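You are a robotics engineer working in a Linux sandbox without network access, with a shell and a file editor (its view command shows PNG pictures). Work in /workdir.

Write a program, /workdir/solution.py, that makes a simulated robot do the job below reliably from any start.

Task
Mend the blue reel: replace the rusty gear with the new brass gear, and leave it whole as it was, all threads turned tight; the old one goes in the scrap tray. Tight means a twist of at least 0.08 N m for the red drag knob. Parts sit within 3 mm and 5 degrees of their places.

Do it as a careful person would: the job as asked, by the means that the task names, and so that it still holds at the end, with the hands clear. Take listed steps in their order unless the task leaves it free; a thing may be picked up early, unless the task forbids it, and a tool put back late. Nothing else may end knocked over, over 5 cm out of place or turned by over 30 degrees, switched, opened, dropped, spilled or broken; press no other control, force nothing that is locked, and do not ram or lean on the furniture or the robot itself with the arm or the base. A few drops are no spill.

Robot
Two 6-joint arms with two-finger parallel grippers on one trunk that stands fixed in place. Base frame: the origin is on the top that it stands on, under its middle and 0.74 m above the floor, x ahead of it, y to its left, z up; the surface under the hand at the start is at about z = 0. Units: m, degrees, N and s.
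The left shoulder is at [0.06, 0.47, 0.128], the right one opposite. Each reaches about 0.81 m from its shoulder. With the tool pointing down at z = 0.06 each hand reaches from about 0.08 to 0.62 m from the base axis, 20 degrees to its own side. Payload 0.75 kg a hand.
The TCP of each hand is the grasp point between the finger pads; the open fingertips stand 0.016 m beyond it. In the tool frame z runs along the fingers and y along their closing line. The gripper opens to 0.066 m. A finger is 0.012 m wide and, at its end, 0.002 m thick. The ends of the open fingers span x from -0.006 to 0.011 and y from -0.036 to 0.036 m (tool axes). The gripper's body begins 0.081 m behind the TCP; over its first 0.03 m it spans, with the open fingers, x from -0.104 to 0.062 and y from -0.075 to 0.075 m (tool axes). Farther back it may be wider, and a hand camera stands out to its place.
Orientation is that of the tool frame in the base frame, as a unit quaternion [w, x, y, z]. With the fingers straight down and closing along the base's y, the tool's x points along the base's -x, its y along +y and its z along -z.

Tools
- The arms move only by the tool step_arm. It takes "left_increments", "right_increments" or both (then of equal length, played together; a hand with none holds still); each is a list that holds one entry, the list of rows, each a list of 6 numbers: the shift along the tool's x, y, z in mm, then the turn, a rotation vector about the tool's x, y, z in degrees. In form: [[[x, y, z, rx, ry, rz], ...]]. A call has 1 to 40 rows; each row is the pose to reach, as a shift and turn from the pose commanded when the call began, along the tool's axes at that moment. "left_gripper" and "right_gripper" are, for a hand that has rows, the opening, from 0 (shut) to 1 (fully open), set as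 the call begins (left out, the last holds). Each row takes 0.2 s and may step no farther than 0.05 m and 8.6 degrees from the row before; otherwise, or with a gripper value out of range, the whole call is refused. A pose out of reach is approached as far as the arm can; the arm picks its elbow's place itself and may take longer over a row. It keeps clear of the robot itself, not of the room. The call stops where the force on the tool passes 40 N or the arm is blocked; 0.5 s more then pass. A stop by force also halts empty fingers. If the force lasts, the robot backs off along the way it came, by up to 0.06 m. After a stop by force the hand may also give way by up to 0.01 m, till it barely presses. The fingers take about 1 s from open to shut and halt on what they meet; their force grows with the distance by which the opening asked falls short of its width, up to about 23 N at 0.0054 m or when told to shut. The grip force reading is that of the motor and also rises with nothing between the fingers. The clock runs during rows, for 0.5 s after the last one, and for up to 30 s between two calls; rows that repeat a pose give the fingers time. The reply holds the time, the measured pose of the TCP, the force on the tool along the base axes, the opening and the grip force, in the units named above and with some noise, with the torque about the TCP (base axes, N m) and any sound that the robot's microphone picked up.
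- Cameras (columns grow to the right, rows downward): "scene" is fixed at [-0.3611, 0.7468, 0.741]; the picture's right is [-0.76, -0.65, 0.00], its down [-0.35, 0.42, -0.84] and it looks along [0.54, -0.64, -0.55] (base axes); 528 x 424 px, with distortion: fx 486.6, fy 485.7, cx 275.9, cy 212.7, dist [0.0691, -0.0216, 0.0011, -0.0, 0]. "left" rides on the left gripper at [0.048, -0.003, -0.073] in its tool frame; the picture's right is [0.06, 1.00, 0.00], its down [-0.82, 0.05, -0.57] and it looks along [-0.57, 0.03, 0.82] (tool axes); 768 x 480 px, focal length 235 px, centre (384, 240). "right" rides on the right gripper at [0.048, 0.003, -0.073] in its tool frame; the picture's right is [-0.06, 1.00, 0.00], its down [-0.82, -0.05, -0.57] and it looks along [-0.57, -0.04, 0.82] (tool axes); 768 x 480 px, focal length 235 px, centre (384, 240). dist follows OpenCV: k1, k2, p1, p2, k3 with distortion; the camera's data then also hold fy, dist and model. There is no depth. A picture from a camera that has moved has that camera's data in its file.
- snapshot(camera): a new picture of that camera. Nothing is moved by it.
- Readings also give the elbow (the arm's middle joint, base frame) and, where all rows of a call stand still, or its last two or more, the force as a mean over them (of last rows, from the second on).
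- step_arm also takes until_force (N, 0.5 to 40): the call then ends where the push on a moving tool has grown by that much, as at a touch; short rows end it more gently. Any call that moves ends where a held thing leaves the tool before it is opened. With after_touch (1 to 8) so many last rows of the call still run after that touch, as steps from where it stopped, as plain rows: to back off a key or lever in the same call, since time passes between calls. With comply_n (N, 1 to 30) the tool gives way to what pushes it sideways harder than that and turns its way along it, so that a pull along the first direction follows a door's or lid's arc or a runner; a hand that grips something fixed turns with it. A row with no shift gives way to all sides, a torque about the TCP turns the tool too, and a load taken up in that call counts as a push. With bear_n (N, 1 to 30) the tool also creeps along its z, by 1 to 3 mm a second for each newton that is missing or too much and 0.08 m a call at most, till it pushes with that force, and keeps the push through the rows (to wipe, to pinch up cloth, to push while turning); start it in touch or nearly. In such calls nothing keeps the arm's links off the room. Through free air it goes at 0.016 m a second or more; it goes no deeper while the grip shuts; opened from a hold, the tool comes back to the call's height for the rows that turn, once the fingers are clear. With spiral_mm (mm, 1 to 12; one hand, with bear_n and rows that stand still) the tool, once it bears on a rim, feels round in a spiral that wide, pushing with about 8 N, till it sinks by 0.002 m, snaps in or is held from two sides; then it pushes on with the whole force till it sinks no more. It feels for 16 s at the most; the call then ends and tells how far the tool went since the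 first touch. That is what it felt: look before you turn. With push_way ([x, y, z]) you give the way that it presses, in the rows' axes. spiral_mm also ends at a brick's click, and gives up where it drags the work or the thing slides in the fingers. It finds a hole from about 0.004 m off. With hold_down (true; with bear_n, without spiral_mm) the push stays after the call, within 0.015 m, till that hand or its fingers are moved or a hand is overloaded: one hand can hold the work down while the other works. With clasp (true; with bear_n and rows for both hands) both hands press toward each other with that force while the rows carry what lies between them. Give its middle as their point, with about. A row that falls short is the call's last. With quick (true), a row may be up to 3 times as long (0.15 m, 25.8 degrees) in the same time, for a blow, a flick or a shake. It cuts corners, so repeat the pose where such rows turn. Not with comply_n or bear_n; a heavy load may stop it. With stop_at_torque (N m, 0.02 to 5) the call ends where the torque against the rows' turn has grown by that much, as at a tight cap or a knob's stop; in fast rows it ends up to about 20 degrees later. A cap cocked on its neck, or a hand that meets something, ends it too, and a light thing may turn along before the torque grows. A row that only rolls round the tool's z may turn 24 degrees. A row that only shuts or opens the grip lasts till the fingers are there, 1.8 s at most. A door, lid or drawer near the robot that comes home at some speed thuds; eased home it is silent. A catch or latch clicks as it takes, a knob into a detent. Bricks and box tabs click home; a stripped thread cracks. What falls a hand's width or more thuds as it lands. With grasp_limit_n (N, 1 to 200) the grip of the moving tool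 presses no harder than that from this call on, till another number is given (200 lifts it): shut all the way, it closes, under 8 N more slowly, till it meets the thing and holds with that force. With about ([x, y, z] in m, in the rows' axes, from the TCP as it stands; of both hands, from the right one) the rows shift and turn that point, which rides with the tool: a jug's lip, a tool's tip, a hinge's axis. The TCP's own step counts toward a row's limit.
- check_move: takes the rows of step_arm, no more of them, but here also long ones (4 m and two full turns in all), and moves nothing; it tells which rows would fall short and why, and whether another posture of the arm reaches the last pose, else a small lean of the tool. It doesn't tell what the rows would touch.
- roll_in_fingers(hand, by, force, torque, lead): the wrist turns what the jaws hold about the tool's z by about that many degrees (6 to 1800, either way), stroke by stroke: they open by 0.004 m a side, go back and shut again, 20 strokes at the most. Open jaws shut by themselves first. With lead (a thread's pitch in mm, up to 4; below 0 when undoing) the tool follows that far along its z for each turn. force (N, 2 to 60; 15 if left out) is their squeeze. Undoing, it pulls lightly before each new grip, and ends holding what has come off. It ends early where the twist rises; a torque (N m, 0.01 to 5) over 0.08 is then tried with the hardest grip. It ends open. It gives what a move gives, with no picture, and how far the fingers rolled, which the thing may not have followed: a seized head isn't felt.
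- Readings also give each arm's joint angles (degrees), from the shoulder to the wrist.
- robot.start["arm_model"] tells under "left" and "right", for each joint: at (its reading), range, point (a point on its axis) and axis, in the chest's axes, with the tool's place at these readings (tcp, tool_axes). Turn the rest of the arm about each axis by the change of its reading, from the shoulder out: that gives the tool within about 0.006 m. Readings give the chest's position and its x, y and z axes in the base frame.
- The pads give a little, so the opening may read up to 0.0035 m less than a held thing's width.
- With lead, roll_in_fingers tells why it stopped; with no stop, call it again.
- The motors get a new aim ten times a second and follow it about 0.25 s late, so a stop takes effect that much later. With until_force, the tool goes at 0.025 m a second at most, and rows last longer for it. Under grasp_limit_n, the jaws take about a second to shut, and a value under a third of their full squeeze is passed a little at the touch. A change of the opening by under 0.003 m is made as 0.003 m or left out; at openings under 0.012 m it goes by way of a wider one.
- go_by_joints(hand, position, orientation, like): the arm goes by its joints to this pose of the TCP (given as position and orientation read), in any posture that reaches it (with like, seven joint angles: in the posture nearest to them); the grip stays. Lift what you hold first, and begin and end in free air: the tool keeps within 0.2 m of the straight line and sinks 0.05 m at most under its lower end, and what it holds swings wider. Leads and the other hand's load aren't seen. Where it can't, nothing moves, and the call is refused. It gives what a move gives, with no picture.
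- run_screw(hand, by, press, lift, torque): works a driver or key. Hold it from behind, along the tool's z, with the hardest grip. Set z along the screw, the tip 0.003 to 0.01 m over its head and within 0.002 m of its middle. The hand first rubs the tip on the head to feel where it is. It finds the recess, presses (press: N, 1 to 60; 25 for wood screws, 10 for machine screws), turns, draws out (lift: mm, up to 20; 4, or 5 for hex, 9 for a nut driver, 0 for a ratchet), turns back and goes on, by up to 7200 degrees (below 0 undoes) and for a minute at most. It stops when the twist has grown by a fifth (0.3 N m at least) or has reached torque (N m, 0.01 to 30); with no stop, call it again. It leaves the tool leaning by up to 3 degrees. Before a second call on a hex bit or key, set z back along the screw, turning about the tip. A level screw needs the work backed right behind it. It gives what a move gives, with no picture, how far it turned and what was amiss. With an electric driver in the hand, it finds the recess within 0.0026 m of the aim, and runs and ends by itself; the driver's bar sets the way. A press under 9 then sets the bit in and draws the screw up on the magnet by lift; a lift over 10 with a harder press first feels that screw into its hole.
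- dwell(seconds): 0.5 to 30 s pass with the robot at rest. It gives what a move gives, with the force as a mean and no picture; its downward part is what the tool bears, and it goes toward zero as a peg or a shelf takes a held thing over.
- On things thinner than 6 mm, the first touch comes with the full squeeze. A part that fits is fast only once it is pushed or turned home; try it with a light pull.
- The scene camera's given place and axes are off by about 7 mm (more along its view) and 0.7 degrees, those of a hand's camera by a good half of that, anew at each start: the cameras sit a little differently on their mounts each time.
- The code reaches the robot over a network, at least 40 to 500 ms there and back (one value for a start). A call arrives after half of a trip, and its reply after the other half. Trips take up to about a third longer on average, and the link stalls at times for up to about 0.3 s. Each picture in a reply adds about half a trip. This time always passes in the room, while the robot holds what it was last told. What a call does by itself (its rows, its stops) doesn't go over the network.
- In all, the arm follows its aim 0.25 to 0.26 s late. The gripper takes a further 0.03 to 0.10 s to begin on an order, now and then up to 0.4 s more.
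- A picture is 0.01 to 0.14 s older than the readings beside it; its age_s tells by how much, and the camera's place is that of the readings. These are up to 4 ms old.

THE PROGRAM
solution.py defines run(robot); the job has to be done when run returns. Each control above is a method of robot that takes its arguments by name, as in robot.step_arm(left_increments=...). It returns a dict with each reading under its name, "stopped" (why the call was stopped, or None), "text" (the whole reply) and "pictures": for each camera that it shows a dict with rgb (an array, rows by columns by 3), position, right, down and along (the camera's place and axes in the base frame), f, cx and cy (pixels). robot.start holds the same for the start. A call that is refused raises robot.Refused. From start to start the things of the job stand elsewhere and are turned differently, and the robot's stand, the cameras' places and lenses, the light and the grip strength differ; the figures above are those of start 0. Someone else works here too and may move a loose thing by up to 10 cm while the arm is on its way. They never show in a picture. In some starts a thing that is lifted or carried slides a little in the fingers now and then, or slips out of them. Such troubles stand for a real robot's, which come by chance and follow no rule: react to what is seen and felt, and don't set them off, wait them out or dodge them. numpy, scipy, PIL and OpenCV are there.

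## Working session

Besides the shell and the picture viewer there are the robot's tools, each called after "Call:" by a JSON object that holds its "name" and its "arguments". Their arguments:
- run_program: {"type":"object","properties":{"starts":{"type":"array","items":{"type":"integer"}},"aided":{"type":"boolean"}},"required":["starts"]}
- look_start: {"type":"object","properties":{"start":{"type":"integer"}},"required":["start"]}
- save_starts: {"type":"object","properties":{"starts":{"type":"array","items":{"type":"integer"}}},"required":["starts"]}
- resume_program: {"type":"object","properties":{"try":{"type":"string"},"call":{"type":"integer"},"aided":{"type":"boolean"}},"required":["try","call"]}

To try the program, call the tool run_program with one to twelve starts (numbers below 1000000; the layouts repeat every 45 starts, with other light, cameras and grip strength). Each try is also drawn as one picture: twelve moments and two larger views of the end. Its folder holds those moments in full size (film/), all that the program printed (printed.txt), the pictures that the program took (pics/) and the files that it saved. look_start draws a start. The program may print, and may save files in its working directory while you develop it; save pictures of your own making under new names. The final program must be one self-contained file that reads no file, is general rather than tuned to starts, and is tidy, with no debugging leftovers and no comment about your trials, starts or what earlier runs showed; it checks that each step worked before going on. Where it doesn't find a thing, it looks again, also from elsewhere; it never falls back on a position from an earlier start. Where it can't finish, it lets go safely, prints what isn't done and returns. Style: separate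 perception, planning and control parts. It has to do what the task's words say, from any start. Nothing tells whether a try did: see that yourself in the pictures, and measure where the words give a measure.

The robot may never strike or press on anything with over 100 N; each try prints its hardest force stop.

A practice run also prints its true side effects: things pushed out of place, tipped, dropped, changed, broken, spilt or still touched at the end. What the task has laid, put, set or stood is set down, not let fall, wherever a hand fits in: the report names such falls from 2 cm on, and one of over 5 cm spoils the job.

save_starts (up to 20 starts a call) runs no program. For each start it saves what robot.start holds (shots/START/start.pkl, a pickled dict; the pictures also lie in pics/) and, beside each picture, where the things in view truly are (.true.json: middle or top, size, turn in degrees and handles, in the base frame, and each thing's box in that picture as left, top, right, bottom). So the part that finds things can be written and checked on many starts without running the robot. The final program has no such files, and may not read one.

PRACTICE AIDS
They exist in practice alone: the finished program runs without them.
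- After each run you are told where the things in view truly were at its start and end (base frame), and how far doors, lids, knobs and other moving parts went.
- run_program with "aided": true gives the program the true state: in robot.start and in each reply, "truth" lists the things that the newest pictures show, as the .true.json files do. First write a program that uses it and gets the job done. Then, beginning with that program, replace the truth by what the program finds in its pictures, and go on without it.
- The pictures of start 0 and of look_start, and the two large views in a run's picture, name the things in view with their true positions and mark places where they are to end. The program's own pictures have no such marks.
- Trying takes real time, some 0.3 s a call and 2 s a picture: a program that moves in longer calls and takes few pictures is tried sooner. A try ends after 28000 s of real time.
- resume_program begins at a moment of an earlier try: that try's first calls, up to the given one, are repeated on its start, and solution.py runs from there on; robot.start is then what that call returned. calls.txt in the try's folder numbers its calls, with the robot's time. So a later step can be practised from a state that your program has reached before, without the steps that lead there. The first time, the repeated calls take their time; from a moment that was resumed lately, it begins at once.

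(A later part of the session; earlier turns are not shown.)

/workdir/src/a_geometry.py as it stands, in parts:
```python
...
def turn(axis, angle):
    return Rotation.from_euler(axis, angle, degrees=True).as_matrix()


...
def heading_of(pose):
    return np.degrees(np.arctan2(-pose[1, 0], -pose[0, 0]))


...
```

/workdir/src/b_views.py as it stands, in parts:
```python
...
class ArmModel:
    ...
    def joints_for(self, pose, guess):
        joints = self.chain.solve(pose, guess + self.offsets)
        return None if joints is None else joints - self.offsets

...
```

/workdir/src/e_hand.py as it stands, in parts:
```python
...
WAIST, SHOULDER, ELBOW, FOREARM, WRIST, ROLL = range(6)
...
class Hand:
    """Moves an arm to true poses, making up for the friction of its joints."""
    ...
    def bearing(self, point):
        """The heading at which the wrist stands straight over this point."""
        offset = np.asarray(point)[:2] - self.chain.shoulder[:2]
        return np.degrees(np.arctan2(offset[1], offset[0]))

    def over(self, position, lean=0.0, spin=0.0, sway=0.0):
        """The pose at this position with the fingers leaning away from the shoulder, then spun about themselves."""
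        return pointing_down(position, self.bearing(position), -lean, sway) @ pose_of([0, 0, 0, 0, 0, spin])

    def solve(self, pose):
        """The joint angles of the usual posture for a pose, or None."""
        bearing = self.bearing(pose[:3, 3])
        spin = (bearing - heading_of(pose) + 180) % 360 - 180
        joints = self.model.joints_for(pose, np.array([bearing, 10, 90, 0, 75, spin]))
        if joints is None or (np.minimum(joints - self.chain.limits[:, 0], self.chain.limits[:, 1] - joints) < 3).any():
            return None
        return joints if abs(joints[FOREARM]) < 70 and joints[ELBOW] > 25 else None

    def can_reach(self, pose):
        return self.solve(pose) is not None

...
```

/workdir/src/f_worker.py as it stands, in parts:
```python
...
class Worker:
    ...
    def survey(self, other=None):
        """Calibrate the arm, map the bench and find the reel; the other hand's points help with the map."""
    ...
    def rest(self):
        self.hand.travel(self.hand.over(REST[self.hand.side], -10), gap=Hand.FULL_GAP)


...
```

```bash
cd /workdir && cat src/f_worker.py src/g_job.py && cat tracer.py dev.py
```

```text
# =============================================================================
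# Control: what one hand can do with the parts
# =============================================================================

# Viewpoints over each half of the bench: x, y, z, lean, spin and sway.
SURVEY = {'right': [(0.21, -0.36, 0.29, -20, 0, 0), (0.13, -0.30, 0.28, -10, 55, 10), (0.22, -0.22, 0.29, 22, 0, 0),
                    (0.28, -0.28, 0.30, 0, -75, -10), (0.27, -0.15, 0.31, 10, -70, 8), (0.12, -0.18, 0.27, -5, 60, -8)],
          'left': [(0.24, 0.37, 0.27, -20, 0, 0), (0.11, 0.28, 0.26, -25, 0, 8), (0.14, 0.17, 0.26, 10, -55, 10),
                   (0.29, 0.25, 0.27, 0, 65, -10), (0.30, 0.14, 0.30, 15, 55, 0), (0.28, 0.06, 0.30, 25, -30, -8),
                   (0.22, 0.10, 0.28, 15, -70, 0)]}
# Viewpoints round the knob: back toward the shoulder, up, lean and spin.
ROUND_KNOB = {'right': [(0.0, 0.075, 0, 75), (0.03, 0.06, 20, 0), (0.0, 0.075, -8, -75), (0.0, 0.05, 0, 0)],
              'left': [(0.03, 0.075, 25, 60), (0.03, 0.075, 25, -60), (0.01, 0.075, 30, -20), (0.02, 0.055, 22, 0)]}
REST = {'right': (0.22, -0.36, 0.29), 'left': (0.24, 0.36, 0.28)}
BENCH_MIDDLE = np.array([0.18, 0.0, 0.0])
KNOB_HEIGHT = 0.16
DIP_PATTERN = [(0, 0), (1.8, 0), (-1.8, 0), (0, 1.8), (0, -1.8), (2, 2), (-2, -2), (2, -2), (-2, 2), (3.6, 0), (-3.6, 0)]


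class Worker:
    """One hand with what it has seen. Each hand measures for itself, as the arms' errors differ."""

    def __init__(self, robot, side):
        self.hand = Hand(robot, side)
        self.bench = self.points = None
        self.shaft = None       # the pose of the shaft's tip
        self.lean = 0           # how far the fingers must lean to work at the reel
        self.places = {}        # the feet of the parts that lie on the bench
        self.headings = {}      # the headings with which parts were set down
        self.held = None        # the pose of the held part in the tool frame

    # ---- looking

    def look_from(self, pose, height=Hand.TRAVEL_HEIGHT):
        self.hand.travel(pose, height, gap=Hand.FULL_GAP)
        return self.hand.look()

    def look_round(self, shift=(0, 0, 0)):
        hand = self.hand
        return [self.look_from(hand.over(np.add(viewpoint[:3], shift), *viewpoint[3:])) for viewpoint in SURVEY[hand.side]]

    def survey(self, other=None):
        """Calibrate the arm, map the bench and find the reel; the other hand's points help with the map."""
        hand, views = self.hand, []
        for shift in ((0, 0, 0), (-0.02, 0.02, 0.02), (0.01, -0.02, 0.03)):
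            views += self.look_round(shift)
            points = calibrate(hand.model, views)
            knob, score = search_outlines(KNOB.outlines, views, BENCH_MIDDLE + KNOB_HEIGHT * UP, 0.25, 3)
            if len(points) >= 20 and score > KNOB.good_fit:
                break
        else:
            raise Trouble(f'the {hand.side} camera does not find the reel')
        back = -turn('z', hand.bearing(knob))[:, 0]
        near = [self.look_from(hand.over(knob + way * back + up * UP, lean, spin), 0.2)
                for way, up, lean, spin in ROUND_KNOB[hand.side]]
        self.points = calibrate(hand.model, views + near)
        knob, score = fit_outlines(KNOB.outlines, near, upright(knob), 0.012, 0.004)
        if score < KNOB.good_fit:
            raise Trouble(f'the {hand.side} camera does not make out the drag knob')
        self.shaft = raised(knob, KNOB.seat)
        self.lean = next(lean for lean in (0, 22, 28, 34)
                         if lean == 34 or hand.can_reach(hand.over(self.tip + 0.07 * UP, lean - 2)))
        borrowed = np.zeros((0, 3)) if other is None else other.points[other.points[:, 2] > 0.015] + self.tip - other.tip
        self.bench = Bench(views + near, np.r_[self.points, borrowed])

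    @property
    def tip(self):
        return self.shaft[:3, 3]

    def seat_of(self, part):
        return self.shaft @ upright(-part.seat * UP)

    def view_reel(self, height):
        """Three views of the shaft's tip from between the open fingers."""
        hand = self.hand
        middle = hand.over(self.tip, self.lean)
        middle = raised(middle @ upright([0, 0, -0.015]), height)
        poses = [middle @ pose_of([0, 0, 0, 0, 0, spin]) for spin in (-45, 45, 0)]
        if np.linalg.norm((hand.position - self.tip)[:2]) < 0.02:
            hand.move(raised(hand.pose, max(middle[2, 3] - hand.position[2], 0)), poses[0], gap=Hand.FULL_GAP)
        else:
            hand.travel(poses[0], gap=Hand.FULL_GAP)
        views = [hand.look()]
        for pose in poses[1:]:
            hand.move(pose)
            views.append(hand.look())
        return views

    def measure_shaft(self, spool_on=False):
        """Find the shaft anew, as the reel lies loose in its cradle; returns the views."""
        outlines = SHAFT_IN_SPOOL if spool_on else BARE_SHAFT
        for height, radius in ((0.003, 0.006), (0.02, 0.015), (0.04, 0.04)):
            views = self.view_reel(height)
            shaft, score = fit_outlines(outlines, views, upright(self.tip), radius, 0.002, 0 if spool_on else 2)
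            if score > SHAFT_FIT:
                self.shaft = fit_outlines(outlines, views[-1:], shaft, 0.001)[0]
                return views
        raise Trouble('the shaft is not to be seen')

    def room(self, freed=(), apart_from=None):
        room = Room(self.bench)
        room.update(freed, [(foot, part.radius + 0.002, part.height)
                            for part, foot in self.places.items() if part is not apart_from])
        return room

    def search(self, part):
        """Find a part on the bench: round its last place first, then everywhere."""
        hand, level = self.hand, self.bench.level
        if part in self.places:
            centre = np.r_[self.places[part][:2], level]
            back = -turn('z', hand.bearing(centre))[:, 0]
            views = [self.look_from(hand.over(np.r_[(centre + 0.02 * back)[:2], 0.22], 0, spin), 0.24) for spin in (40, -40)]
            for view in views:
                self.bench.add(view)
            foot, score = search_outlines(part.outlines, views, centre, 0.13, 2)
            if score > part.good_fit:
                return foot
        views = self.look_round()
        foot, score = search_outlines(part.outlines, views, np.r_[REST[hand.side][:2], level] * [1, 0.5, 1], 0.4, 2)
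        if score > part.good_fit:
            return foot
        raise Trouble(f'the {part.name} is not to be seen')

    def examine(self, part, grasp, foot, room):
        """The pose of a part on the bench, measured from close above a grasp; None if it is not there."""
        poses = choose_viewpoints(self.hand, room, grasp)
        views = [self.look_from(poses[0])]
        for pose in poses[1:]:
            self.hand.move(pose)
            views.append(self.hand.look())
        pose, score = fit_outlines(part.outlines, views, upright(foot), 0.012, 0.003)
        if part is BRASS_GEAR:
            leaning, score = fit_outlines(part.outlines, views, pose, 0.003, 0.002, 8)
            pose = leaning if tilt_of(leaning) > 6 else pose
        return pose if score > part.good_fit else None

    def see_held(self, part):
        """Measure where a part sits between the fingers; returns the camera's place in the tool frame."""
        view = self.hand.look()
        pose, score = fit_outlines(part.outlines, [view], self.hand.pose @ self.held, 0.007)
        if score < 0.7 * part.good_fit:
            raise Trouble(f'the {part.name} does not sit in the fingers as it should')
        self.held = inv(self.hand.pose) @ pose
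        return apply(inv(self.hand.pose), view.position)

    # ---- taking

    def check_grip(self, part):
        if abs(self.hand.gap - (2 * part.radius - 1.3 * MM)) > 2.5 * MM:
            raise Trouble(f'the fingers do not hold the {part.name}')

    def grip(self, part, pose, grasp):
        self.hand.reach(grasp, 1.4 * MM, gap=part.opening)
        self.hand.set_gap(0)
        self.check_grip(part)
        self.held = inv(self.hand.pose) @ pose

    def take_from_bench(self, part):
        """Pick a part up; returns whether it is held so that it can go onto the shaft."""
        hand = self.hand
        for attempt in range(4):
            if attempt or part not in self.headings:
                self.places[part] = self.search(part)
            foot = self.places[part]
            room = self.room([(foot, part.radius + 0.01, part.height + 0.02)], part)
            if part in self.headings and not attempt:
                grasp, lean = grasp_pose(part, upright(foot), self.headings[part], self.lean), self.lean
            else:
                grasp, lean = choose_grasp(hand, room, part, upright(foot), (self.lean, 0, -15, 22))
            pose = self.examine(part, grasp, foot, room)
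            if pose is not None:
                break
        else:
            raise Trouble(f'the {part.name} is not where it seemed to be')
        self.places[part] = pose[:3, 3]
        standing = upright(apply(pose, part.hold * UP) - part.hold * UP)
        grasp = grasp_pose(part, standing, heading_of(grasp), lean)
        hand.move(raised(grasp, 0.03), gap=part.opening)
        self.grip(part, standing, grasp)
        hand.move(raised(grasp, HOVER))
        self.check_grip(part)
        del self.places[part]
        return lean == self.lean and tilt_of(pose) == 0

    def take_from_shaft(self, part, pose):
        """Draw a part off the shaft; the hand starts over the shaft's tip."""
        hand = self.hand
        grasp = grasp_pose(part, pose, hand.bearing(self.tip), self.lean)
        self.grip(part, pose, grasp)
        way = self.tip[2] + 0.015 - pose[2, 3]
        hand.move(upright(self.shaft[:3, 2] * way) @ hand.pose, pace=0.009)
        self.check_grip(part)

    # ---- putting

    def holding(self, point, target, rotation):
        """The tool pose with this rotation that brings a point of the held part to the target."""
        return make_pose(rotation, target - rotation @ apply(self.held, point))

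    def let_go(self, part):
        self.hand.set_gap(part.opening, relax=True)
        self.held = None

    def set_down(self, part, grasp, foot):
        """Lower the held part until the bench bears it, and let go; returns its foot."""
        hand = self.hand
        down = self.holding(np.zeros(3), foot, grasp[:3, :3])
        hand.travel(raised(down, HOVER))
        self.check_grip(part)
        hand.move(raised(down, 0.012))
        hand.move(raised(down, -0.004), pace=0.005)
        foot = apply(hand.pose, self.held[:3, 3])
        if foot[2] > self.bench.level + 0.016:
            hand.move(raised(down, HOVER))
            raise Trouble(f'something lies where the {part.name} should go')
        self.let_go(part)
        hand.move(raised(hand.pose, 0.02), pace=0.01)
        return foot

    def put_aside(self, part):
        lean = np.degrees(np.arctan2(self.held[0, 2], -self.held[2, 2])) * -1
        grasp, foot = choose_place(self.hand, self.room(), self.bench, part, lean, self.hand.position)
        self.places[part], self.headings[part] = self.set_down(part, grasp, foot), heading_of(grasp)

    def find_tray(self):
        """The middle of the tray's floor, as it stands now."""
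        hand, bench = self.hand, self.bench
        tray, _ = bench.find_tray([view for view, _ in bench.sights], BENCH_MIDDLE, 0.4, self.tip)
        for attempt in range(4):
            seen_from = tray
            hand.travel(hand.over(np.r_[tray[:2], 0.23], -10, (0, 0, 70, -70)[attempt]), 0.23)
            tray, score = bench.find_tray([hand.look()], tray, 0.12 + 0.1 * (attempt > 1), self.tip)
            if score < TRAY_FIT:
                tray = seen_from
            elif np.linalg.norm(tray - seen_from) < 0.02:
                return tray
        raise Trouble('the scrap tray is not to be seen')

    def put_in_tray(self, part):
        tray = self.find_tray()
        grasp, _ = choose_grasp(self.hand, self.room([(tray, 0.085, 0.12)]), part, upright(tray), (0, -10, -20))
        self.set_down(part, grasp, tray)

    def thread_on(self, part):
        """Find the shaft's tip with the held part's bore and slip the bore over it."""
        hand, mouth = self.hand, part.mouth * UP
        rotation = grasp_pose(part, self.shaft, hand.bearing(self.tip), self.lean)[:3, :3]
        outward, sideways = turn('z', hand.bearing(self.tip))[:, :2].T
        hand.travel(self.holding(np.zeros(3), self.tip + 0.016 * UP, rotation))
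        self.check_grip(part)
        camera = self.see_held(part)

        # Set down beside the bore first: that tells how high the part is held.
        carried, beside = apply(self.held, mouth), self.tip + 0.0045 * sideways
        hand.move(self.holding(mouth, beside + 0.007 * UP, rotation), pace=0.01)
        excess = hand.dip(carried, beside - 0.006 * UP) - self.tip[2] + 0.4 * MM
        if excess < -0.004:
            hand.move(self.holding(np.zeros(3), beside + 0.016 * UP, rotation))
            raise Trouble(f'the {part.name} does not meet the shaft')
        sight = hand.pose[:3, :3] @ (apply(self.held, part.height / 2 * UP) - camera)
        self.held = inv(hand.pose) @ upright(-sight * excess / sight[2]) @ hand.pose @ self.held
        carried = apply(self.held, mouth)

        for along, across in DIP_PATTERN:
            target = self.tip + (along * outward + across * sideways) * MM
            hand.move(raised(hand.pose, 0.011), self.holding(mouth, target + 0.007 * UP, rotation), pace=0.008)
            hand.line_up(carried, target)
            if hand.dip(carried, target - 0.007 * UP) < self.tip[2] - 0.0027:
                return
        hand.move(self.holding(np.zeros(3), self.tip + 0.016 * UP, rotation))
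        raise Trouble(f'the {part.name} does not go onto the shaft')

    def slide_home(self, part):
        """Slide the held part down the shaft to its seat and let go."""
        hand = self.hand
        for push in (0.002, 0.005, 0.009):
            way = apply(hand.pose, self.held[:3, 3])[2] - self.seat_of(part)[2, 3]
            hand.move(upright(-self.shaft[:3, 2] * (way + push)) @ hand.pose, pace=0.006)
            if apply(hand.pose, self.held[:3, 3])[2] < self.seat_of(part)[2, 3] + 0.002:
                self.let_go(part)
                return
        raise Trouble(f'the {part.name} sticks on the shaft')

    # ---- the drag knob

    def stroke(self, grasp, start, end, **options):
        """Take the knob at one wrist angle and turn it to another; returns whether it became tight."""
        hand = self.hand
        hand.set_gap(KNOB.opening - 0.006)
        hand.roll_to(start)
        miss = difference(hand.pose, grasp)[:3]
        if np.linalg.norm(miss[:2]) > 1.6 or not -2.5 < miss[2] < 1.8:
            spun = make_pose(hand.pose[:3, :3], grasp[:3, 3])
            hand.move(raised(spun, 0.012), pace=0.007)
            hand.reach(spun, 1.0 * MM)
        hand.set_gap(0)
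        self.check_grip(KNOB)
        return hand.roll_to(end, **options)

    def knob_grasp(self, knob):
        """The grasp with the wrist's axis on the knob's."""
        return self.hand.over(knob[:3, 3] + (KNOB.hold + PAD[2]) * UP)

    def measure_knob(self):
        views = self.view_reel(0.018)
        knob, score = fit_outlines(KNOB.outlines, views, upright(self.seat_of(KNOB)[:3, 3] + 0.003 * UP), 0.008, 0.003)
        if score < KNOB.good_fit:
            raise Trouble('the drag knob is not on the shaft')
        return knob

    def unscrew_knob(self):
        """Turn the knob until it has risen to the end of its thread; returns its pose."""
        hand, tight = self.hand, self.measure_knob()
        knob = tight
        for strokes in (9, 4, 4, 4):
            grasp = self.knob_grasp(upright(np.r_[knob[:2, 3], tight[2, 3]]))
            hand.reach(grasp, 1.0 * MM, gap=KNOB.opening)
            for stroke in range(strokes):
                self.stroke(raised(grasp, knob[2, 3] - tight[2, 3] + 0.8 * MM * min(stroke, 6) * (strokes == 9)), 165, -165)
            hand.set_gap(KNOB.opening)
            knob = self.measure_knob()
            if knob[2, 3] > tight[2, 3] + 0.005:
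                return knob
        raise Trouble('the drag knob does not come loose')

    def screw_knob(self):
        """Screw the knob, which the fingers hold on the shaft's tip, down tight."""
        hand = self.hand
        centre = apply(hand.pose, self.held[:3, 3])
        hand.roll_to(-165)
        hand.roll_to(165, stop_at_torque=0.15)
        self.held = None
        grasp = self.knob_grasp(upright(np.r_[centre[:2], self.seat_of(KNOB)[2, 3]]))
        for stroke in range(14):
            if self.stroke(raised(grasp, MM * max(3 - stroke, 0)), -165, 165, stop_at_torque=0.15):
                break
        for _ in range(4):
            self.stroke(grasp, -60, 60, step=4, stop_at_torque=0.17)
            if hand.twist > 0.19:
                break
        hand.set_gap(KNOB.opening, relax=True)

    def rest(self):
        self.hand.travel(self.hand.over(REST[self.hand.side], -10), gap=Hand.FULL_GAP)


SHAFT_FIT = 0.15
TRAY_FIT = 0.45


# =============================================================================
# The job
# =============================================================================

def run(robot):
    right, left = Worker(robot, 'right'), Worker(robot, 'left')
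    right.survey()
    right.rest()
    left.survey(right)
    left.places[BRASS_GEAR] = search_outlines(BRASS_GEAR.outlines, [v for v, _ in left.bench.sights], np.array([.2, .2, left.bench.level]), .3, 2)[0]
    left.rest()
    right.take_from_shaft(KNOB, right.unscrew_knob())
    right.put_aside(KNOB)
    for part in (SPOOL, BEARING, RUSTY_GEAR):
        right.measure_shaft(part is SPOOL)
        right.take_from_shaft(part, right.seat_of(part))
        right.put_in_tray(part) if part is RUSTY_GEAR else right.put_aside(part)
    right.rest()
    for worker, part in ((left, BRASS_GEAR), (right, BEARING), (right, SPOOL), (right, KNOB)):
        worker.measure_shaft(part is KNOB)
        while not worker.take_from_bench(part):
            worker.put_aside(part)
        worker.thread_on(part)
        if part is KNOB:
            worker.screw_knob()
            worker.measure_knob()
        else:
            worker.slide_home(part)
        if part in (BRASS_GEAR, KNOB):
            worker.rest()
# development wrapper: logs what the program does
import pickle,time,traceback,functools,glob
for f in sorted(glob.glob('/workdir/src/[a-y]_*.py')): exec(compile(open(f).read(),f,'exec'))
np.set_printoptions(precision=4,suppress=True,linewidth=220)
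class T: f=None; views=[]; stack=[]; clock=0; robot=None; fits=[]; extra={}
def L(*a): print(f'{T.clock:5.0f}',' '*len(T.stack),*a,file=T.f,flush=True)
def short(x):
    if isinstance(x,Part): return x.name
    if isinstance(x,np.ndarray) and x.shape==(4,4): return f'{(x[:3,3]*1e3).round(1)} t{tilt_of(x):.1f}'
    if isinstance(x,np.ndarray) and x.shape==(3,): return str((x*1e3).round(1))
    if isinstance(x,(float,np.floating)): return '%.4g'%x
    if isinstance(x,tuple) and len(x)<4 and not isinstance(x[0],(Ring,Flanks)): return '('+', '.join(map(short,x))+')'
    if isinstance(x,(bool,int,np.bool_,str)) or x is None: return str(x)
    return '.'
def wrap(owner,name,after=None,head=True):
    fn=getattr(owner,name) if owner else globals()[name]
    @functools.wraps(fn)
    def g(*a,**k):
        if head: L('>',name,*map(short,a))
        T.stack.append(name+(':'+a[1].name if len(a)>1 and isinstance(a[1],Part) else ''))
        try: r=fn(*a,**k)
        except Trouble as e: T.stack.pop(); L('!!',name,e); raise
        except BaseException: T.stack.pop(); raise
        T.stack.pop()
        if after: L('<',name,after(r,*a))
        return r
    setattr(owner,name,g) if owner else globals().__setitem__(name,g)
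_note=Hand.note
def note(s,r):
    _note(s,r); T.clock=r.get('clock',T.clock)
    if r.get('stopped'): L('STOP',r['stopped'])
    snd=[l for l in r.get('text','').split('\n') if any(w in l.lower() for w in ('sound','heard','thud','click','crack','short','clear of'))]
    if snd and T.clock: L('SOUND',[x[:200] for x in snd])
Hand.note=note
def look(s):
    r=s.robot.snapshot(camera=s.side); v=View(r['pictures'][s.side],s.joints).correct(s.model); v.id=len(T.views); v.tag=s.side+' '+'/'.join(T.stack); v.gap=s.gap; v.clock=T.clock; v.truth=r.get('truth'); T.views.append(v); return v
Hand.look=look
def err(r,s,*p): return f'{short(s.position)} err {difference(s.pose,[x for x in p if isinstance(x,np.ndarray) and x.shape==(4,4)][-1])[:3].round(1)} gap {s.gap}'
for m in ('move','travel'): wrap(Hand,m,err,False)
wrap(Hand,'anchor',lambda r,s:s.aim_known,False)
wrap(Hand,'set_gap',lambda r,s,*a:f'{s.gap} {short(s.position)}',False)
wrap(Hand,'roll_to',lambda r,s,*a:f'{r} j7 {s.joints[5]:.0f} twist {s.twist:.3f} gap {s.gap} {short(s.position)}',False)
wrap(Hand,'dip',lambda r,s,c,t:f'stays {(r-t[2])*1e3:.1f} off {((apply(s.pose,c)-t)*1e3).round(1)[:2]}',False)
wrap(Hand,'line_up',lambda r,s,*a:'',False)
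def fitlog(r,o,v,*a): T.fits.append(('/'.join(T.stack),[x.id for x in v],a,r)); return f'views {[x.id for x in v]} from {short(a[0])} -> {short(r)}'
for m in ('fit_outlines','search_outlines'): wrap(None,m,fitlog,False)
wrap(None,'calibrate',lambda r,m,v:f'{len(r)} {m.errors.round(1)}',False)
wrap(None,'choose_grasp',lambda r,h,room,part,*a:f'{short(r)} spin {h.solve(r[0])[5]:.0f} room {1e3*room.clearance(apply(r[0],hand_hull(part.opening))):.0f}',False)
wrap(None,'choose_place',lambda r,h,room,b,part,*a:f'{short(r[1])} spin {h.solve(r[0])[5]:.0f} room {1e3*room.clearance(apply(r[0],hand_hull(part.opening))):.0f}',False)
wrap(Bench,'find_tray',lambda r,*a:short(r),False)
for m,f in list(vars(Worker).items()):
    if callable(f) and m not in ('__init__','look_from','seat_of','room','check_grip','holding','knob_grasp','let_go','stroke','view_reel','look_round','obstacles'):
        wrap(Worker,m,(lambda r,s,*a:f'held {short(s.held)}') if m in ('grip','see_held') else None)
_run=run
def run(robot):
    T.f=open('log.txt','w'); T.views=[]; T.fits=[]; T.stack=[]; t0=time.time()
    try: _run(robot)
    except BaseException: L(traceback.format_exc()); print('FAILED',T.clock,traceback.format_exc().splitlines()[-1])
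    L('done real',time.time()-t0,'cpu',time.process_time(),'views',len(T.views))
    out=[]
    for v in T.views:
        d={k:x for k,x in v.__dict__.items() if k!='blurred'}; out.append((v.tag,d))
    pickle.dump(dict(views=out,fits=T.fits,start=robot.start),open('views.pkl','wb'))
import pickle,sys,glob,time
for f in sorted(glob.glob('/workdir/src/[a-y]_*.py')): exec(compile(open(f).read(),f,'exec'))
np.set_printoptions(precision=4,suppress=True,linewidth=200)
def oldviews(run):
    d=pickle.load(open(run+'/log.pkl','rb')); ch=Chain(d['start'],'right'); M=ArmModel(ch)
    return M,[View(l['pic'],np.array(l['read']['right_joint angles'])[ch.moving]) for l in d['log']]
class Rec:
    """development recorder"""
    def __init__(s): s.f=open('log.txt','w'); s.views=[]; s.t0=time.time()
    def __call__(s,*a): print(f'[{time.time()-s.t0:.0f}]',*a,file=s.f,flush=True)
    def mv(s,H,*poses,**kw):
        st=H.move(*poses,**kw); s('move',poses[-1][:3,3],'err',difference(H.pose,poses[-1]).round(2),'F',H.reply[H.side+'_force'],'gap',H.gap,st,H.reply['clock']); return st
    def look(s,H,tag=''):
        v=H.look(); s.views.append((tag,{k:x for k,x in v.__dict__.items() if k!='blurred'})); return v
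    def truth(s,H,names=('gear','spool','knob','bearing','cradle')):
        for t in H.reply.get('truth') or []:
            if any(n in t['name'] for n in names): s('   ',t)
    def save(s,**kw): pickle.dump(dict(views=s.views,**kw),open('views.pkl','wb'))
def loadviews(run):
    d=pickle.load(open(run+'/views.pkl','rb')); out=[]
    for tag,x in d['views']:
        v=View.__new__(View); v.__dict__.update(x); v.tag=tag; v.blurred={}; out.append(v)
    return out
def circ(c,r,z,n=90):
    a=np.linspace(0,2*np.pi,n+1); return np.c_[c[0]+r*np.cos(a),c[1]+r*np.sin(a),z+0*a]
def crop(v,centre,half,size=600,curves=(),rot=True,gain=1.0):
    c=v.project(centre) if len(centre)==3 else np.array(centre); s=size/(2*half); sg=-1 if rot else 1
    A=np.array([[sg*s,0,size/2-sg*s*c[0]],[0,sg*s,size/2-sg*s*c[1]]]); im=cv2.warpAffine(cv2.convertScaleAbs(v.rgb,alpha=gain),A,(size,size),flags=cv2.INTER_CUBIC)
    for k,P in enumerate(curves):
        p=(v.project(P) if P.shape[1]==3 else P)@A[:,:2].T+A[:,2]
        for q in p: cv2.circle(im,tuple(int(x) for x in (q*16).round()),14,[(0,255,255),(255,0,255),(0,255,0),(255,255,255),(0,100,255)][k%5],-1,cv2.LINE_AA,4)
    return im
def sheet(ims,cols,name='tmp/a.png'):
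    ims=list(ims)
    while len(ims)%cols: ims.append(ims[0]*0)
    cv2.imwrite('/workdir/'+name,np.vstack([np.hstack(ims[i:i+cols]) for i in range(0,len(ims),cols)])[...,::-1])
def devhand(robot,n,side='right',err=None,bias=None):
    st=pickle.load(open(f'/workdir/shots/{n}/start.pkl','rb')); now=robot.start
    class Fake: start=st
    H=Hand(Fake,side); H.robot=robot
    if err: H.model.errors=pickle.load(open(f'/workdir/runs/{err}/err.pkl','rb'))
    if side+'_position' in now: H.note(now)
    else: H.note(robot.dwell(seconds=0.5))
    if bias is not None: H.bias=np.array(bias,float)
    H.aim=H.aim_for(H.joints)
    return H
def tr(robot,cam='right',names=('gear','spool','knob','bearing')):
    return [(t['name'],t['centre'],t['size'],t['yaw'],t['tilt'],t['foot_top_z']) for t in robot.snapshot(camera=cam)['truth'] if any(n in t['name'] for n in names)]
def rect(v,c,z,half,size=600,rings=(),gain=1.0):
    u=(np.arange(size)-size/2+.5)*2*half/size; X,Y=np.meshgrid(u,-u)
    p=v.project(np.stack([c[0]+X,c[1]+Y,z+0*X],-1)).astype(np.float32)
    im=cv2.remap(cv2.convertScaleAbs(v.rgb,alpha=gain),p[...,0],p[...,1],cv2.INTER_CUBIC)
    for r in rings:
        for a in np.arange(0,360,10): cv2.circle(im,(int(16*(size/2+r/half*size/2*np.cos(np.radians(a)))),int(16*(size/2+r/half*size/2*np.sin(np.radians(a))))),20,(0,255,255),-1,cv2.LINE_AA,4)
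    return im

def curves(lines,v,P):
    foot,rot=P[:3,3],P[:3,:3]
    return [foot+l.probes(unit(v.position-foot)@rot,0,36)[0]@rot.T for l in lines]
def truthof(n):
    return pickle.load(open('/workdir/tmp/truths.pkl','rb'))[n%45]
def whichstart(robot):
    p=np.r_[robot.start['right_position'],robot.start['left_position']]
    T={t['name']:t for t in robot.start['truth']}; best=[]
    for n,th in enumerate(pickle.load(open('/workdir/tmp/truths.pkl','rb'))):
        best.append(sum(np.abs(np.array(T[k]['centre'])-th[k]['centre']).sum() for k in T if k in th and 'centre' in T[k]))
    return int(np.argmin(best))
def load17(n,s):
    run=f'/workdir/runs/017_start{n}'; d=pickle.load(open(run+'/views.pkl','rb')); A=loadviews(run)
    M=ArmModel(Chain(d['start'],s)); M.errors,pts=pickle.load(open('/workdir/tmp/cal017.pkl','rb'))[n,s]
    return M,[v.correct(M) for v in A if v.tag.startswith((s,'gear' if s=='left' else 'touch'))],pts,d
N17=(1,3,5,10,13,15,18,25,36,40,43,44)
```

View /workdir/start0/pics/000_scene.png

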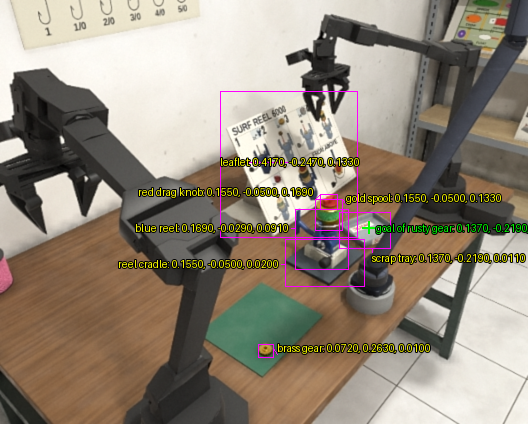

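```bash
cd /workdir && cat > tmp/r1.py <<'E'
exec(open('/workdir/dev.py').read())
for n in (0,5,13,44):
    st=pickle.load(open(f'shots/{n}/start.pkl','rb'))
    class F: start=st
    for side in ('right','left'):
        H=Hand(F,side)
        print(n,side,H.position,H.joints.round(0))
        if n: continue
        for vp in SURVEY[side]:
            P=H.over(vp[:3],*vp[3:]); b=H.bearing(P[:3,3]); spin=(b-heading_of(P)+180)%360-180
            print('  ',vp,H.can_reach(P),H.model.joints_for(P,np.array([b,10,90,0,75,spin])))
        for y in (0,-.05,-.1):
            knob=np.array([.155,y,.16]); back=-turn('z',H.bearing(knob))[:,0]
            print('  ',y,[ (lambda j: None if j is None else int(j[4]))(H.solve(H.over(knob+way*back+up*UP,lean,spin))) for way,up,lean,spin in ROUND_KNOB[side]])
import pickle
P=[(n,pickle.load(open(f'shots/{n}/start.pkl','rb'))) for n in range(45)]
print(np.array([np.r_[s['left_position'],s['right_position']] for n,s in P]).round(2)[::3])
E
python3 tmp/r1.py; cat runs/018_start44/log.txt | head -30
```

```text
0 right [ 0.2882 -0.2066  0.3042] [ 49.   0.  75.   0. 105.  49.]
   (0.21, -0.36, 0.29, -20, 0, 0) True [ 36.3205 -19.12   100.1831  -0.0035 118.9835  -0.0544]
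   (0.13, -0.3, 0.28, -10, 55, 10) True [ 58.6398 -25.4349 106.013    8.9214 110.662   49.1005]
   (0.22, -0.22, 0.29, 22, 0, 0) True [ 57.4153 -25.1612 105.506    0.0036  77.7019  -0.057 ]
   (0.28, -0.28, 0.3, 0, -75, -10) True [ 47.6837 -11.3343  89.2606 -10.2402 103.0879 -70.454 ]
   (0.27, -0.15, 0.31, 10, -70, 8) True [ 52.2059   0.0096  75.1686   8.759   95.4327 -73.7454]
   (0.12, -0.18, 0.27, -5, 60, -8) True [ 83.404   -8.107   91.6824  -7.6567 102.0259  63.4304]
   0 [102, 67, 116, 96]
   -0.05 [95, 65, 106, 91]
   -0.1 [92, 65, 101, 87]
0 left [0.3004 0.4697 0.3255] [  0. -19.  91.  -0. 109.   0.]
   (0.24, 0.37, 0.27, -20, 0, 0) True [ 29.0245 -15.8727 101.1509   0.0001 114.7603  -0.0422]
   (0.11, 0.28, 0.26, -25, 0, 8) True [ 80.9139 -14.7264 103.6136  -6.2332 116.6259   2.3222]
   (0.14, 0.17, 0.26, 10, -55, 10) True [ 82.2237 -15.1544 101.2411 -11.1613  85.3384  63.0629]
   (0.29, 0.25, 0.27, 0, 65, -10) False None
   (0.3, 0.14, 0.3, 15, 55, 0) False None
   (0.28, 0.06, 0.3, 25, -30, -8) True [57.6184  5.5645 73.2127 10.0184 77.0421 23.8487]
   (0.22, 0.1, 0.28, 15, -70, 0) True [66.614  -0.9579 82.5448  0.0424 83.4216 69.9491]
   0 [None, 62, 56, 63]
   -0.05 [None, 65, 59, 67]
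   -0.1 [None, 70, 64, 73]
5 right [ 0.2947 -0.1961  0.3032] [ 49.   3.  72.   0. 106.  49.]
5 left [0.3005 0.47   0.3265] [  0. -19.  91.  -0. 109.  -0.]
13 right [ 0.2869 -0.2079  0.3034] [ 49.  -0.  76.  -0. 105.  49.]
13 left [0.2777 0.0857 0.302 ] [ 61.  22.  44.  -0. 114.  60.]
44 right [ 0.261  -0.1271  0.3318] [ 60.  13.  52.   0. 115.  59.]
44 left [0.2687 0.1094 0.3024] [ 60.  15.  55.   0. 110.  60.]
[[ 0.3   0.47  0.33  0.29 -0.21  0.3 ]
 [ 0.28  0.21  0.3   0.28 -0.06  0.3 ]
 [ 0.3   0.47  0.33  0.32 -0.28  0.3 ]
 [ 0.3   0.47  0.33  0.28 -0.22  0.3 ]
 [ 0.3   0.47  0.33  0.28 -0.21  0.3 ]
 [ 0.3   0.47  0.33  0.29 -0.3   0.3 ]
 [ 0.3   0.47  0.33  0.37 -0.37  0.3 ]
 [ 0.3   0.47  0.33  0.3  -0.29  0.33]
 [ 0.3   0.47  0.33  0.35 -0.34  0.3 ]
 [ 0.3   0.47  0.33  0.31 -0.28  0.3 ]
 [ 0.28  0.07  0.3   0.26 -0.13  0.3 ]
 [ 0.3   0.47  0.33  0.27 -0.23  0.3 ]
 [ 0.28  0.08  0.3   0.31 -0.17  0.3 ]
 [ 0.3   0.47  0.33  0.33 -0.31  0.3 ]
 [ 0.3   0.47  0.35  0.3  -0.29  0.35]]
    0  > survey .
    1    < anchor True
    4   < travel [ 209.7 -361.   288.8] err [-0.3 -1.  -1.2] gap 0.066
    7   < travel [ 130.9 -300.3  280.2] err [ 0.9 -0.3  0.2] gap 0.066
   11   < travel [ 222.3 -219.3  289.4] err [ 2.3  0.7 -0.6] gap 0.066
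   14   < travel [ 280.7 -280.5  300.8] err [ 0.7 -0.5  0.8] gap 0.066
   17   < travel [ 270.3 -151.1  310. ] err [ 0.3 -1.1  0. ] gap 0.066
   23   < travel [ 119.1 -180.4  270.4] err [-0.9 -0.4  0.4] gap 0.066
   23   < calibrate 206 [  3.   -3.3 -13.6  -0.1  -0.2   0.3   0.   -0.4   0.1  -1.2  -1.5   3.3]
   23   < search_outlines views [0, 1, 2, 3, 4, 5] from [180.   0. 160.] -> ([162.   2. 160.], 0.6217)
   29   < travel [162.5   1.8 232.9] err [ 0.5 -0.2 -2.1] gap 0.066
   32    STOP stopped in row 13 (right hand): the arm was blocked (hand on the other arm); the commanded pose is now the measured one
   32   !! travel the right arm was stopped: stopped in row 13 (right hand): the arm was blocked (hand on the other arm); the commanded pose is now the measured one
   32  !! survey the right arm was stopped: stopped in row 13 (right hand): the arm was blocked (hand on the other arm); the commanded pose is now the measured one
   32  Traceback (most recent call last):
  File "<string>", line 57, in run
  File "/workdir/src/g_job.py", line 9, in run
    right.survey()
    ~~~~~~~~~~~~^^
  File "<string>", line 21, in g
  File "/workdir/src/f_worker.py", line 54, in survey
    near = [self.look_from(hand.over(knob + way * back + up * UP, lean, spin), 0.2)
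            ~~~~~~~~~~~~~~^^^^^^^^^^^^^^^^^^^^^^^^^^^^^^^^^^^^^^^^^^^^^^^^^^^^^^^^^
  File "/workdir/src/f_worker.py", line 35, in look_from
    self.hand.travel(pose, height, gap=Hand.FULL_GAP)
    ~~~~~~~~~~~~~~~~^^^^^^^^^^^^^^^^^^^^^^^^^^^^^^^^^
  File "<string>", line 21, in g
  File "/workdir/src/e_hand.py", line 191, in travel
    self.play([joints for leg in (up, [up[-1], down[0]], down) if len(leg) > 1 for joints in self.sweep(leg)], **options)
    ~~~~~~~~~^^^^^^^^^^^^^^^^^^^^^^^^^^^^^^^^^^^^^^^^^^^^^^^^^^^^^^^^^^^^^^^^^^^^^^^^^^^^^^^^^^^^^^^^^^^^^^^^^^^^^^^^^^^^
```

```bash
cd /workdir && python3 - <<'E'
import re
p='src/e_hand.py'; s=open(p).read()
s=s.replace("""        joints = self.model.joints_for(pose, np.array([bearing, 10, 90, 0, 75, spin]))
""","""        mirror = np.sign(self.chain.axes[WAIST, 2])
        joints = self.model.joints_for(pose, np.array([mirror * bearing, 10, 90, 0, 75, mirror * spin]))
""")
open(p,'w').write(s)
p='src/g_job.py'; s=open(p).read()
s=s.replace("    right.survey()\n","    left.rest()\n    right.survey()\n")
open(p,'w').write(s)
E
python3 tmp/r1.py | head -24 | cut -c1-60
```

```text
0 right [ 0.2882 -0.2066  0.3042] [ 49.   0.  75.   0. 105. 
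   (0.21, -0.36, 0.29, -20, 0, 0) True [ 36.3205 -19.12   10
   (0.13, -0.3, 0.28, -10, 55, 10) True [ 58.6398 -25.4349 1
   (0.22, -0.22, 0.29, 22, 0, 0) True [ 57.4153 -25.1612 105
   (0.28, -0.28, 0.3, 0, -75, -10) True [ 47.6837 -11.3343  
   (0.27, -0.15, 0.31, 10, -70, 8) True [ 52.2059   0.0096  
   (0.12, -0.18, 0.27, -5, 60, -8) True [ 83.404   -8.107   
   0 [102, 67, 116, 96]
   -0.05 [95, 65, 106, 91]
   -0.1 [92, 65, 101, 87]
0 left [0.3004 0.4697 0.3255] [  0. -19.  91.  -0. 109.   0.
   (0.24, 0.37, 0.27, -20, 0, 0) True [ 29.0245 -15.8727 101
   (0.11, 0.28, 0.26, -25, 0, 8) True [ 80.9139 -14.7264 103
   (0.14, 0.17, 0.26, 10, -55, 10) True [ 82.2237 -15.1544 1
   (0.29, 0.25, 0.27, 0, 65, -10) True None
   (0.3, 0.14, 0.3, 15, 55, 0) True None
   (0.28, 0.06, 0.3, 25, -30, -8) True [57.6184  5.5645 73.2
   (0.22, 0.1, 0.28, 15, -70, 0) True [66.614  -0.9579 82.54
   0 [62, 62, 56, 63]
   -0.05 [65, 65, 59, 67]
   -0.1 [70, 70, 64, 73]
5 right [ 0.2947 -0.1961  0.3032] [ 49.   3.  72.   0. 106. 
5 left [0.3005 0.47   0.3265] [  0. -19.  91.  -0. 109.  -0.
13 right [ 0.2869 -0.2079  0.3034] [ 49.  -0.  76.  -0. 105.
```

Call:
{"name": "run_program", "arguments": {"starts": [0,5,13,44], "aided": true}}

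```text
start 0: the program ran to its end; ended at 354 s after 146 calls; force stops 0; side effects: surf is still touched; picture: runs/019_start0/film.png
truly, at the start (base frame, m): brass gear middle [0.072, 0.263, 0.01], turned 79.0 degrees; gold spool middle [0.155, -0.05, 0.133], turned -90.0 degrees; red drag knob middle [0.155, -0.05, 0.169], turned -90.0 degrees; surf scrap top [0.137, -0.219, 0.004], turned -108.0 degrees; leaflet middle [0.417, -0.247, 0.133], turned -88.0 degrees; blue reel middle [0.169, -0.029, 0.091], turned -90.0 degrees; scrap tray middle [0.137, -0.219, 0.011], turned -108.0 degrees; reel cradle middle [0.155, -0.05, 0.02], turned -90.0 degrees
truly, at the end (base frame, m): brass gear middle [0.072, 0.263, 0.01], turned 79.0 degrees; spool bearing middle [0.154, -0.049, 0.125], turned -87.0 degrees; gold spool middle [0.25, -0.253, 0.026], turned -92.0 degrees; red drag knob middle [0.216, -0.339, 0.01], turned -43.0 degrees; rusty gear middle [0.154, -0.049, 0.116], turned -87.0 degrees; surf scrap top [0.137, -0.219, 0.004], turned -108.0 degrees; blue reel middle [0.168, -0.029, 0.091], turned -89.0 degrees; reel cradle middle [0.155, -0.05, 0.02], turned -90.0 degrees; scrap tray middle [0.137, -0.219, 0.011], turned -108.0 degrees; service mat middle [0.126, 0.213, 0.002], turned -88.0 degrees; leaflet middle [0.417, -0.247, 0.133], turned -88.0 degrees
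FAILED 353.5 <run_path>.Trouble: the fingers do not hold the bearing

start 5: the program ran to its end; ended at 816 s after 398 calls; force stops 0; side effects: none; picture: runs/019_start5/film.png
truly, at the start (base frame, m): brass gear middle [0.159, 0.289, 0.009], turned 79.0 degrees; gold spool middle [0.155, -0.05, 0.133], turned -90.0 degrees; red drag knob middle [0.155, -0.05, 0.169], turned -90.0 degrees; surf scrap top [0.086, -0.231, 0.004], turned -113.0 degrees; leaflet middle [0.452, -0.239, 0.133], turned -104.0 degrees; blue reel middle [0.169, -0.029, 0.091], turned -90.0 degrees; reel cradle middle [0.155, -0.05, 0.02], turned -90.0 degrees; scrap tray middle [0.086, -0.231, 0.011], turned -113.0 degrees
truly, at the end (base frame, m): brass gear middle [0.155, -0.05, 0.116], turned -143.0 degrees; gold spool middle [0.154, -0.05, 0.133], turned 36.0 degrees; red drag knob middle [0.155, -0.05, 0.169], turned -12.0 degrees; rusty gear middle [0.086, -0.245, 0.01], turned -97.0 degrees; surf scrap top [0.091, -0.233, 0.004], turned -113.0 degrees; leaflet middle [0.452, -0.239, 0.133], turned -104.0 degrees; scrap tray middle [0.091, -0.233, 0.011], turned -113.0 degrees; service mat middle [0.122, 0.187, 0.002], turned -94.0 degrees; blue reel middle [0.168, -0.029, 0.091], turned -90.0 degrees; reel cradle middle [0.155, -0.05, 0.02], turned -90.0 degrees

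start 13: the program ran to its end; ended at 463 s after 202 calls; force stops 0; side effects: none; picture: runs/019_start13/film.png
truly, at the start (base frame, m): brass gear middle [0.071, 0.332, 0.006], turned -59.0 degrees; gold spool middle [0.155, -0.05, 0.133], turned -90.0 degrees; red drag knob middle [0.155, -0.05, 0.169], turned -90.0 degrees; surf scrap top [0.129, -0.238, 0.004], turned -100.0 degrees; leaflet middle [0.448, -0.184, 0.133], turned -94.0 degrees; blue reel middle [0.169, -0.029, 0.091], turned -90.0 degrees; scrap tray middle [0.129, -0.238, 0.011], turned -100.0 degrees; reel cradle middle [0.155, -0.05, 0.02], turned -90.0 degrees; service mat middle [0.125, 0.19, 0.002], turned -90.0 degrees
truly, at the end (base frame, m): brass gear middle [0.14, 0.325, 0.006], turned -35.0 degrees; spool bearing middle [0.231, -0.408, 0.004], turned 180.0 degrees; gold spool middle [0.244, -0.314, 0.026], turned -121.0 degrees; red drag knob middle [0.268, -0.206, 0.01], turned -9.0 degrees; rusty gear middle [0.126, -0.251, 0.01], turned -161.0 degrees; surf scrap top [0.129, -0.238, 0.004], turned -100.0 degrees; service mat middle [0.125, 0.19, 0.002], turned -90.0 degrees; scrap tray middle [0.129, -0.238, 0.011], turned -100.0 degrees; leaflet middle [0.448, -0.184, 0.133], turned -94.0 degrees; blue reel middle [0.169, -0.03, 0.091], turned -90.0 degrees; reel cradle middle [0.155, -0.05, 0.02], turned -90.0 degrees
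FAILED 462.8 <run_path>.Trouble: something is in the way of the left hand

start 44: the program ran to its end; ended at 694 s after 315 calls; force stops 0; side effects: surf knob is still touched; picture: runs/019_start44/film.png
truly, at the start (base frame, m): brass gear middle [0.246, 0.261, 0.006], turned 157.0 degrees; gold spool middle [0.155, 0.0, 0.133], turned -90.0 degrees; red drag knob middle [0.155, 0.0, 0.169], turned -90.0 degrees; surf scrap top [0.161, -0.214, 0.004], turned -65.0 degrees; blue reel middle [0.169, 0.021, 0.091], turned -90.0 degrees; leaflet middle [0.439, -0.141, 0.133], turned -101.0 degrees; reel cradle middle [0.155, 0.0, 0.02], turned -90.0 degrees; scrap tray middle [0.161, -0.214, 0.011], turned -65.0 degrees; service mat middle [0.131, 0.266, 0.002], turned -91.0 degrees
truly, at the end (base frame, m): brass gear middle [0.149, 0.002, 0.117], turned 127.0 degrees; gold spool middle [0.147, 0.003, 0.134], turned -90.0 degrees; red drag knob middle [0.144, 0.004, 0.176], turned -3.0 degrees; rusty gear middle [0.161, -0.213, 0.01], turned -147.0 degrees; surf scrap top [0.16, -0.211, 0.004], turned -64.0 degrees; blue reel middle [0.164, 0.023, 0.093], turned -90.0 degrees; reel cradle middle [0.156, 0.001, 0.02], turned -89.0 degrees; scrap tray middle [0.16, -0.211, 0.011], turned -64.0 degrees; service mat middle [0.131, 0.266, 0.002], turned -91.0 degrees; leaflet middle [0.439, -0.141, 0.133], turned -101.0 degrees
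FAILED 694.1 <run_path>.Trouble: the right arm was stopped: stopped in row 6 (right hand): the held thing left the tool; the commanded pose is now the measured one
```

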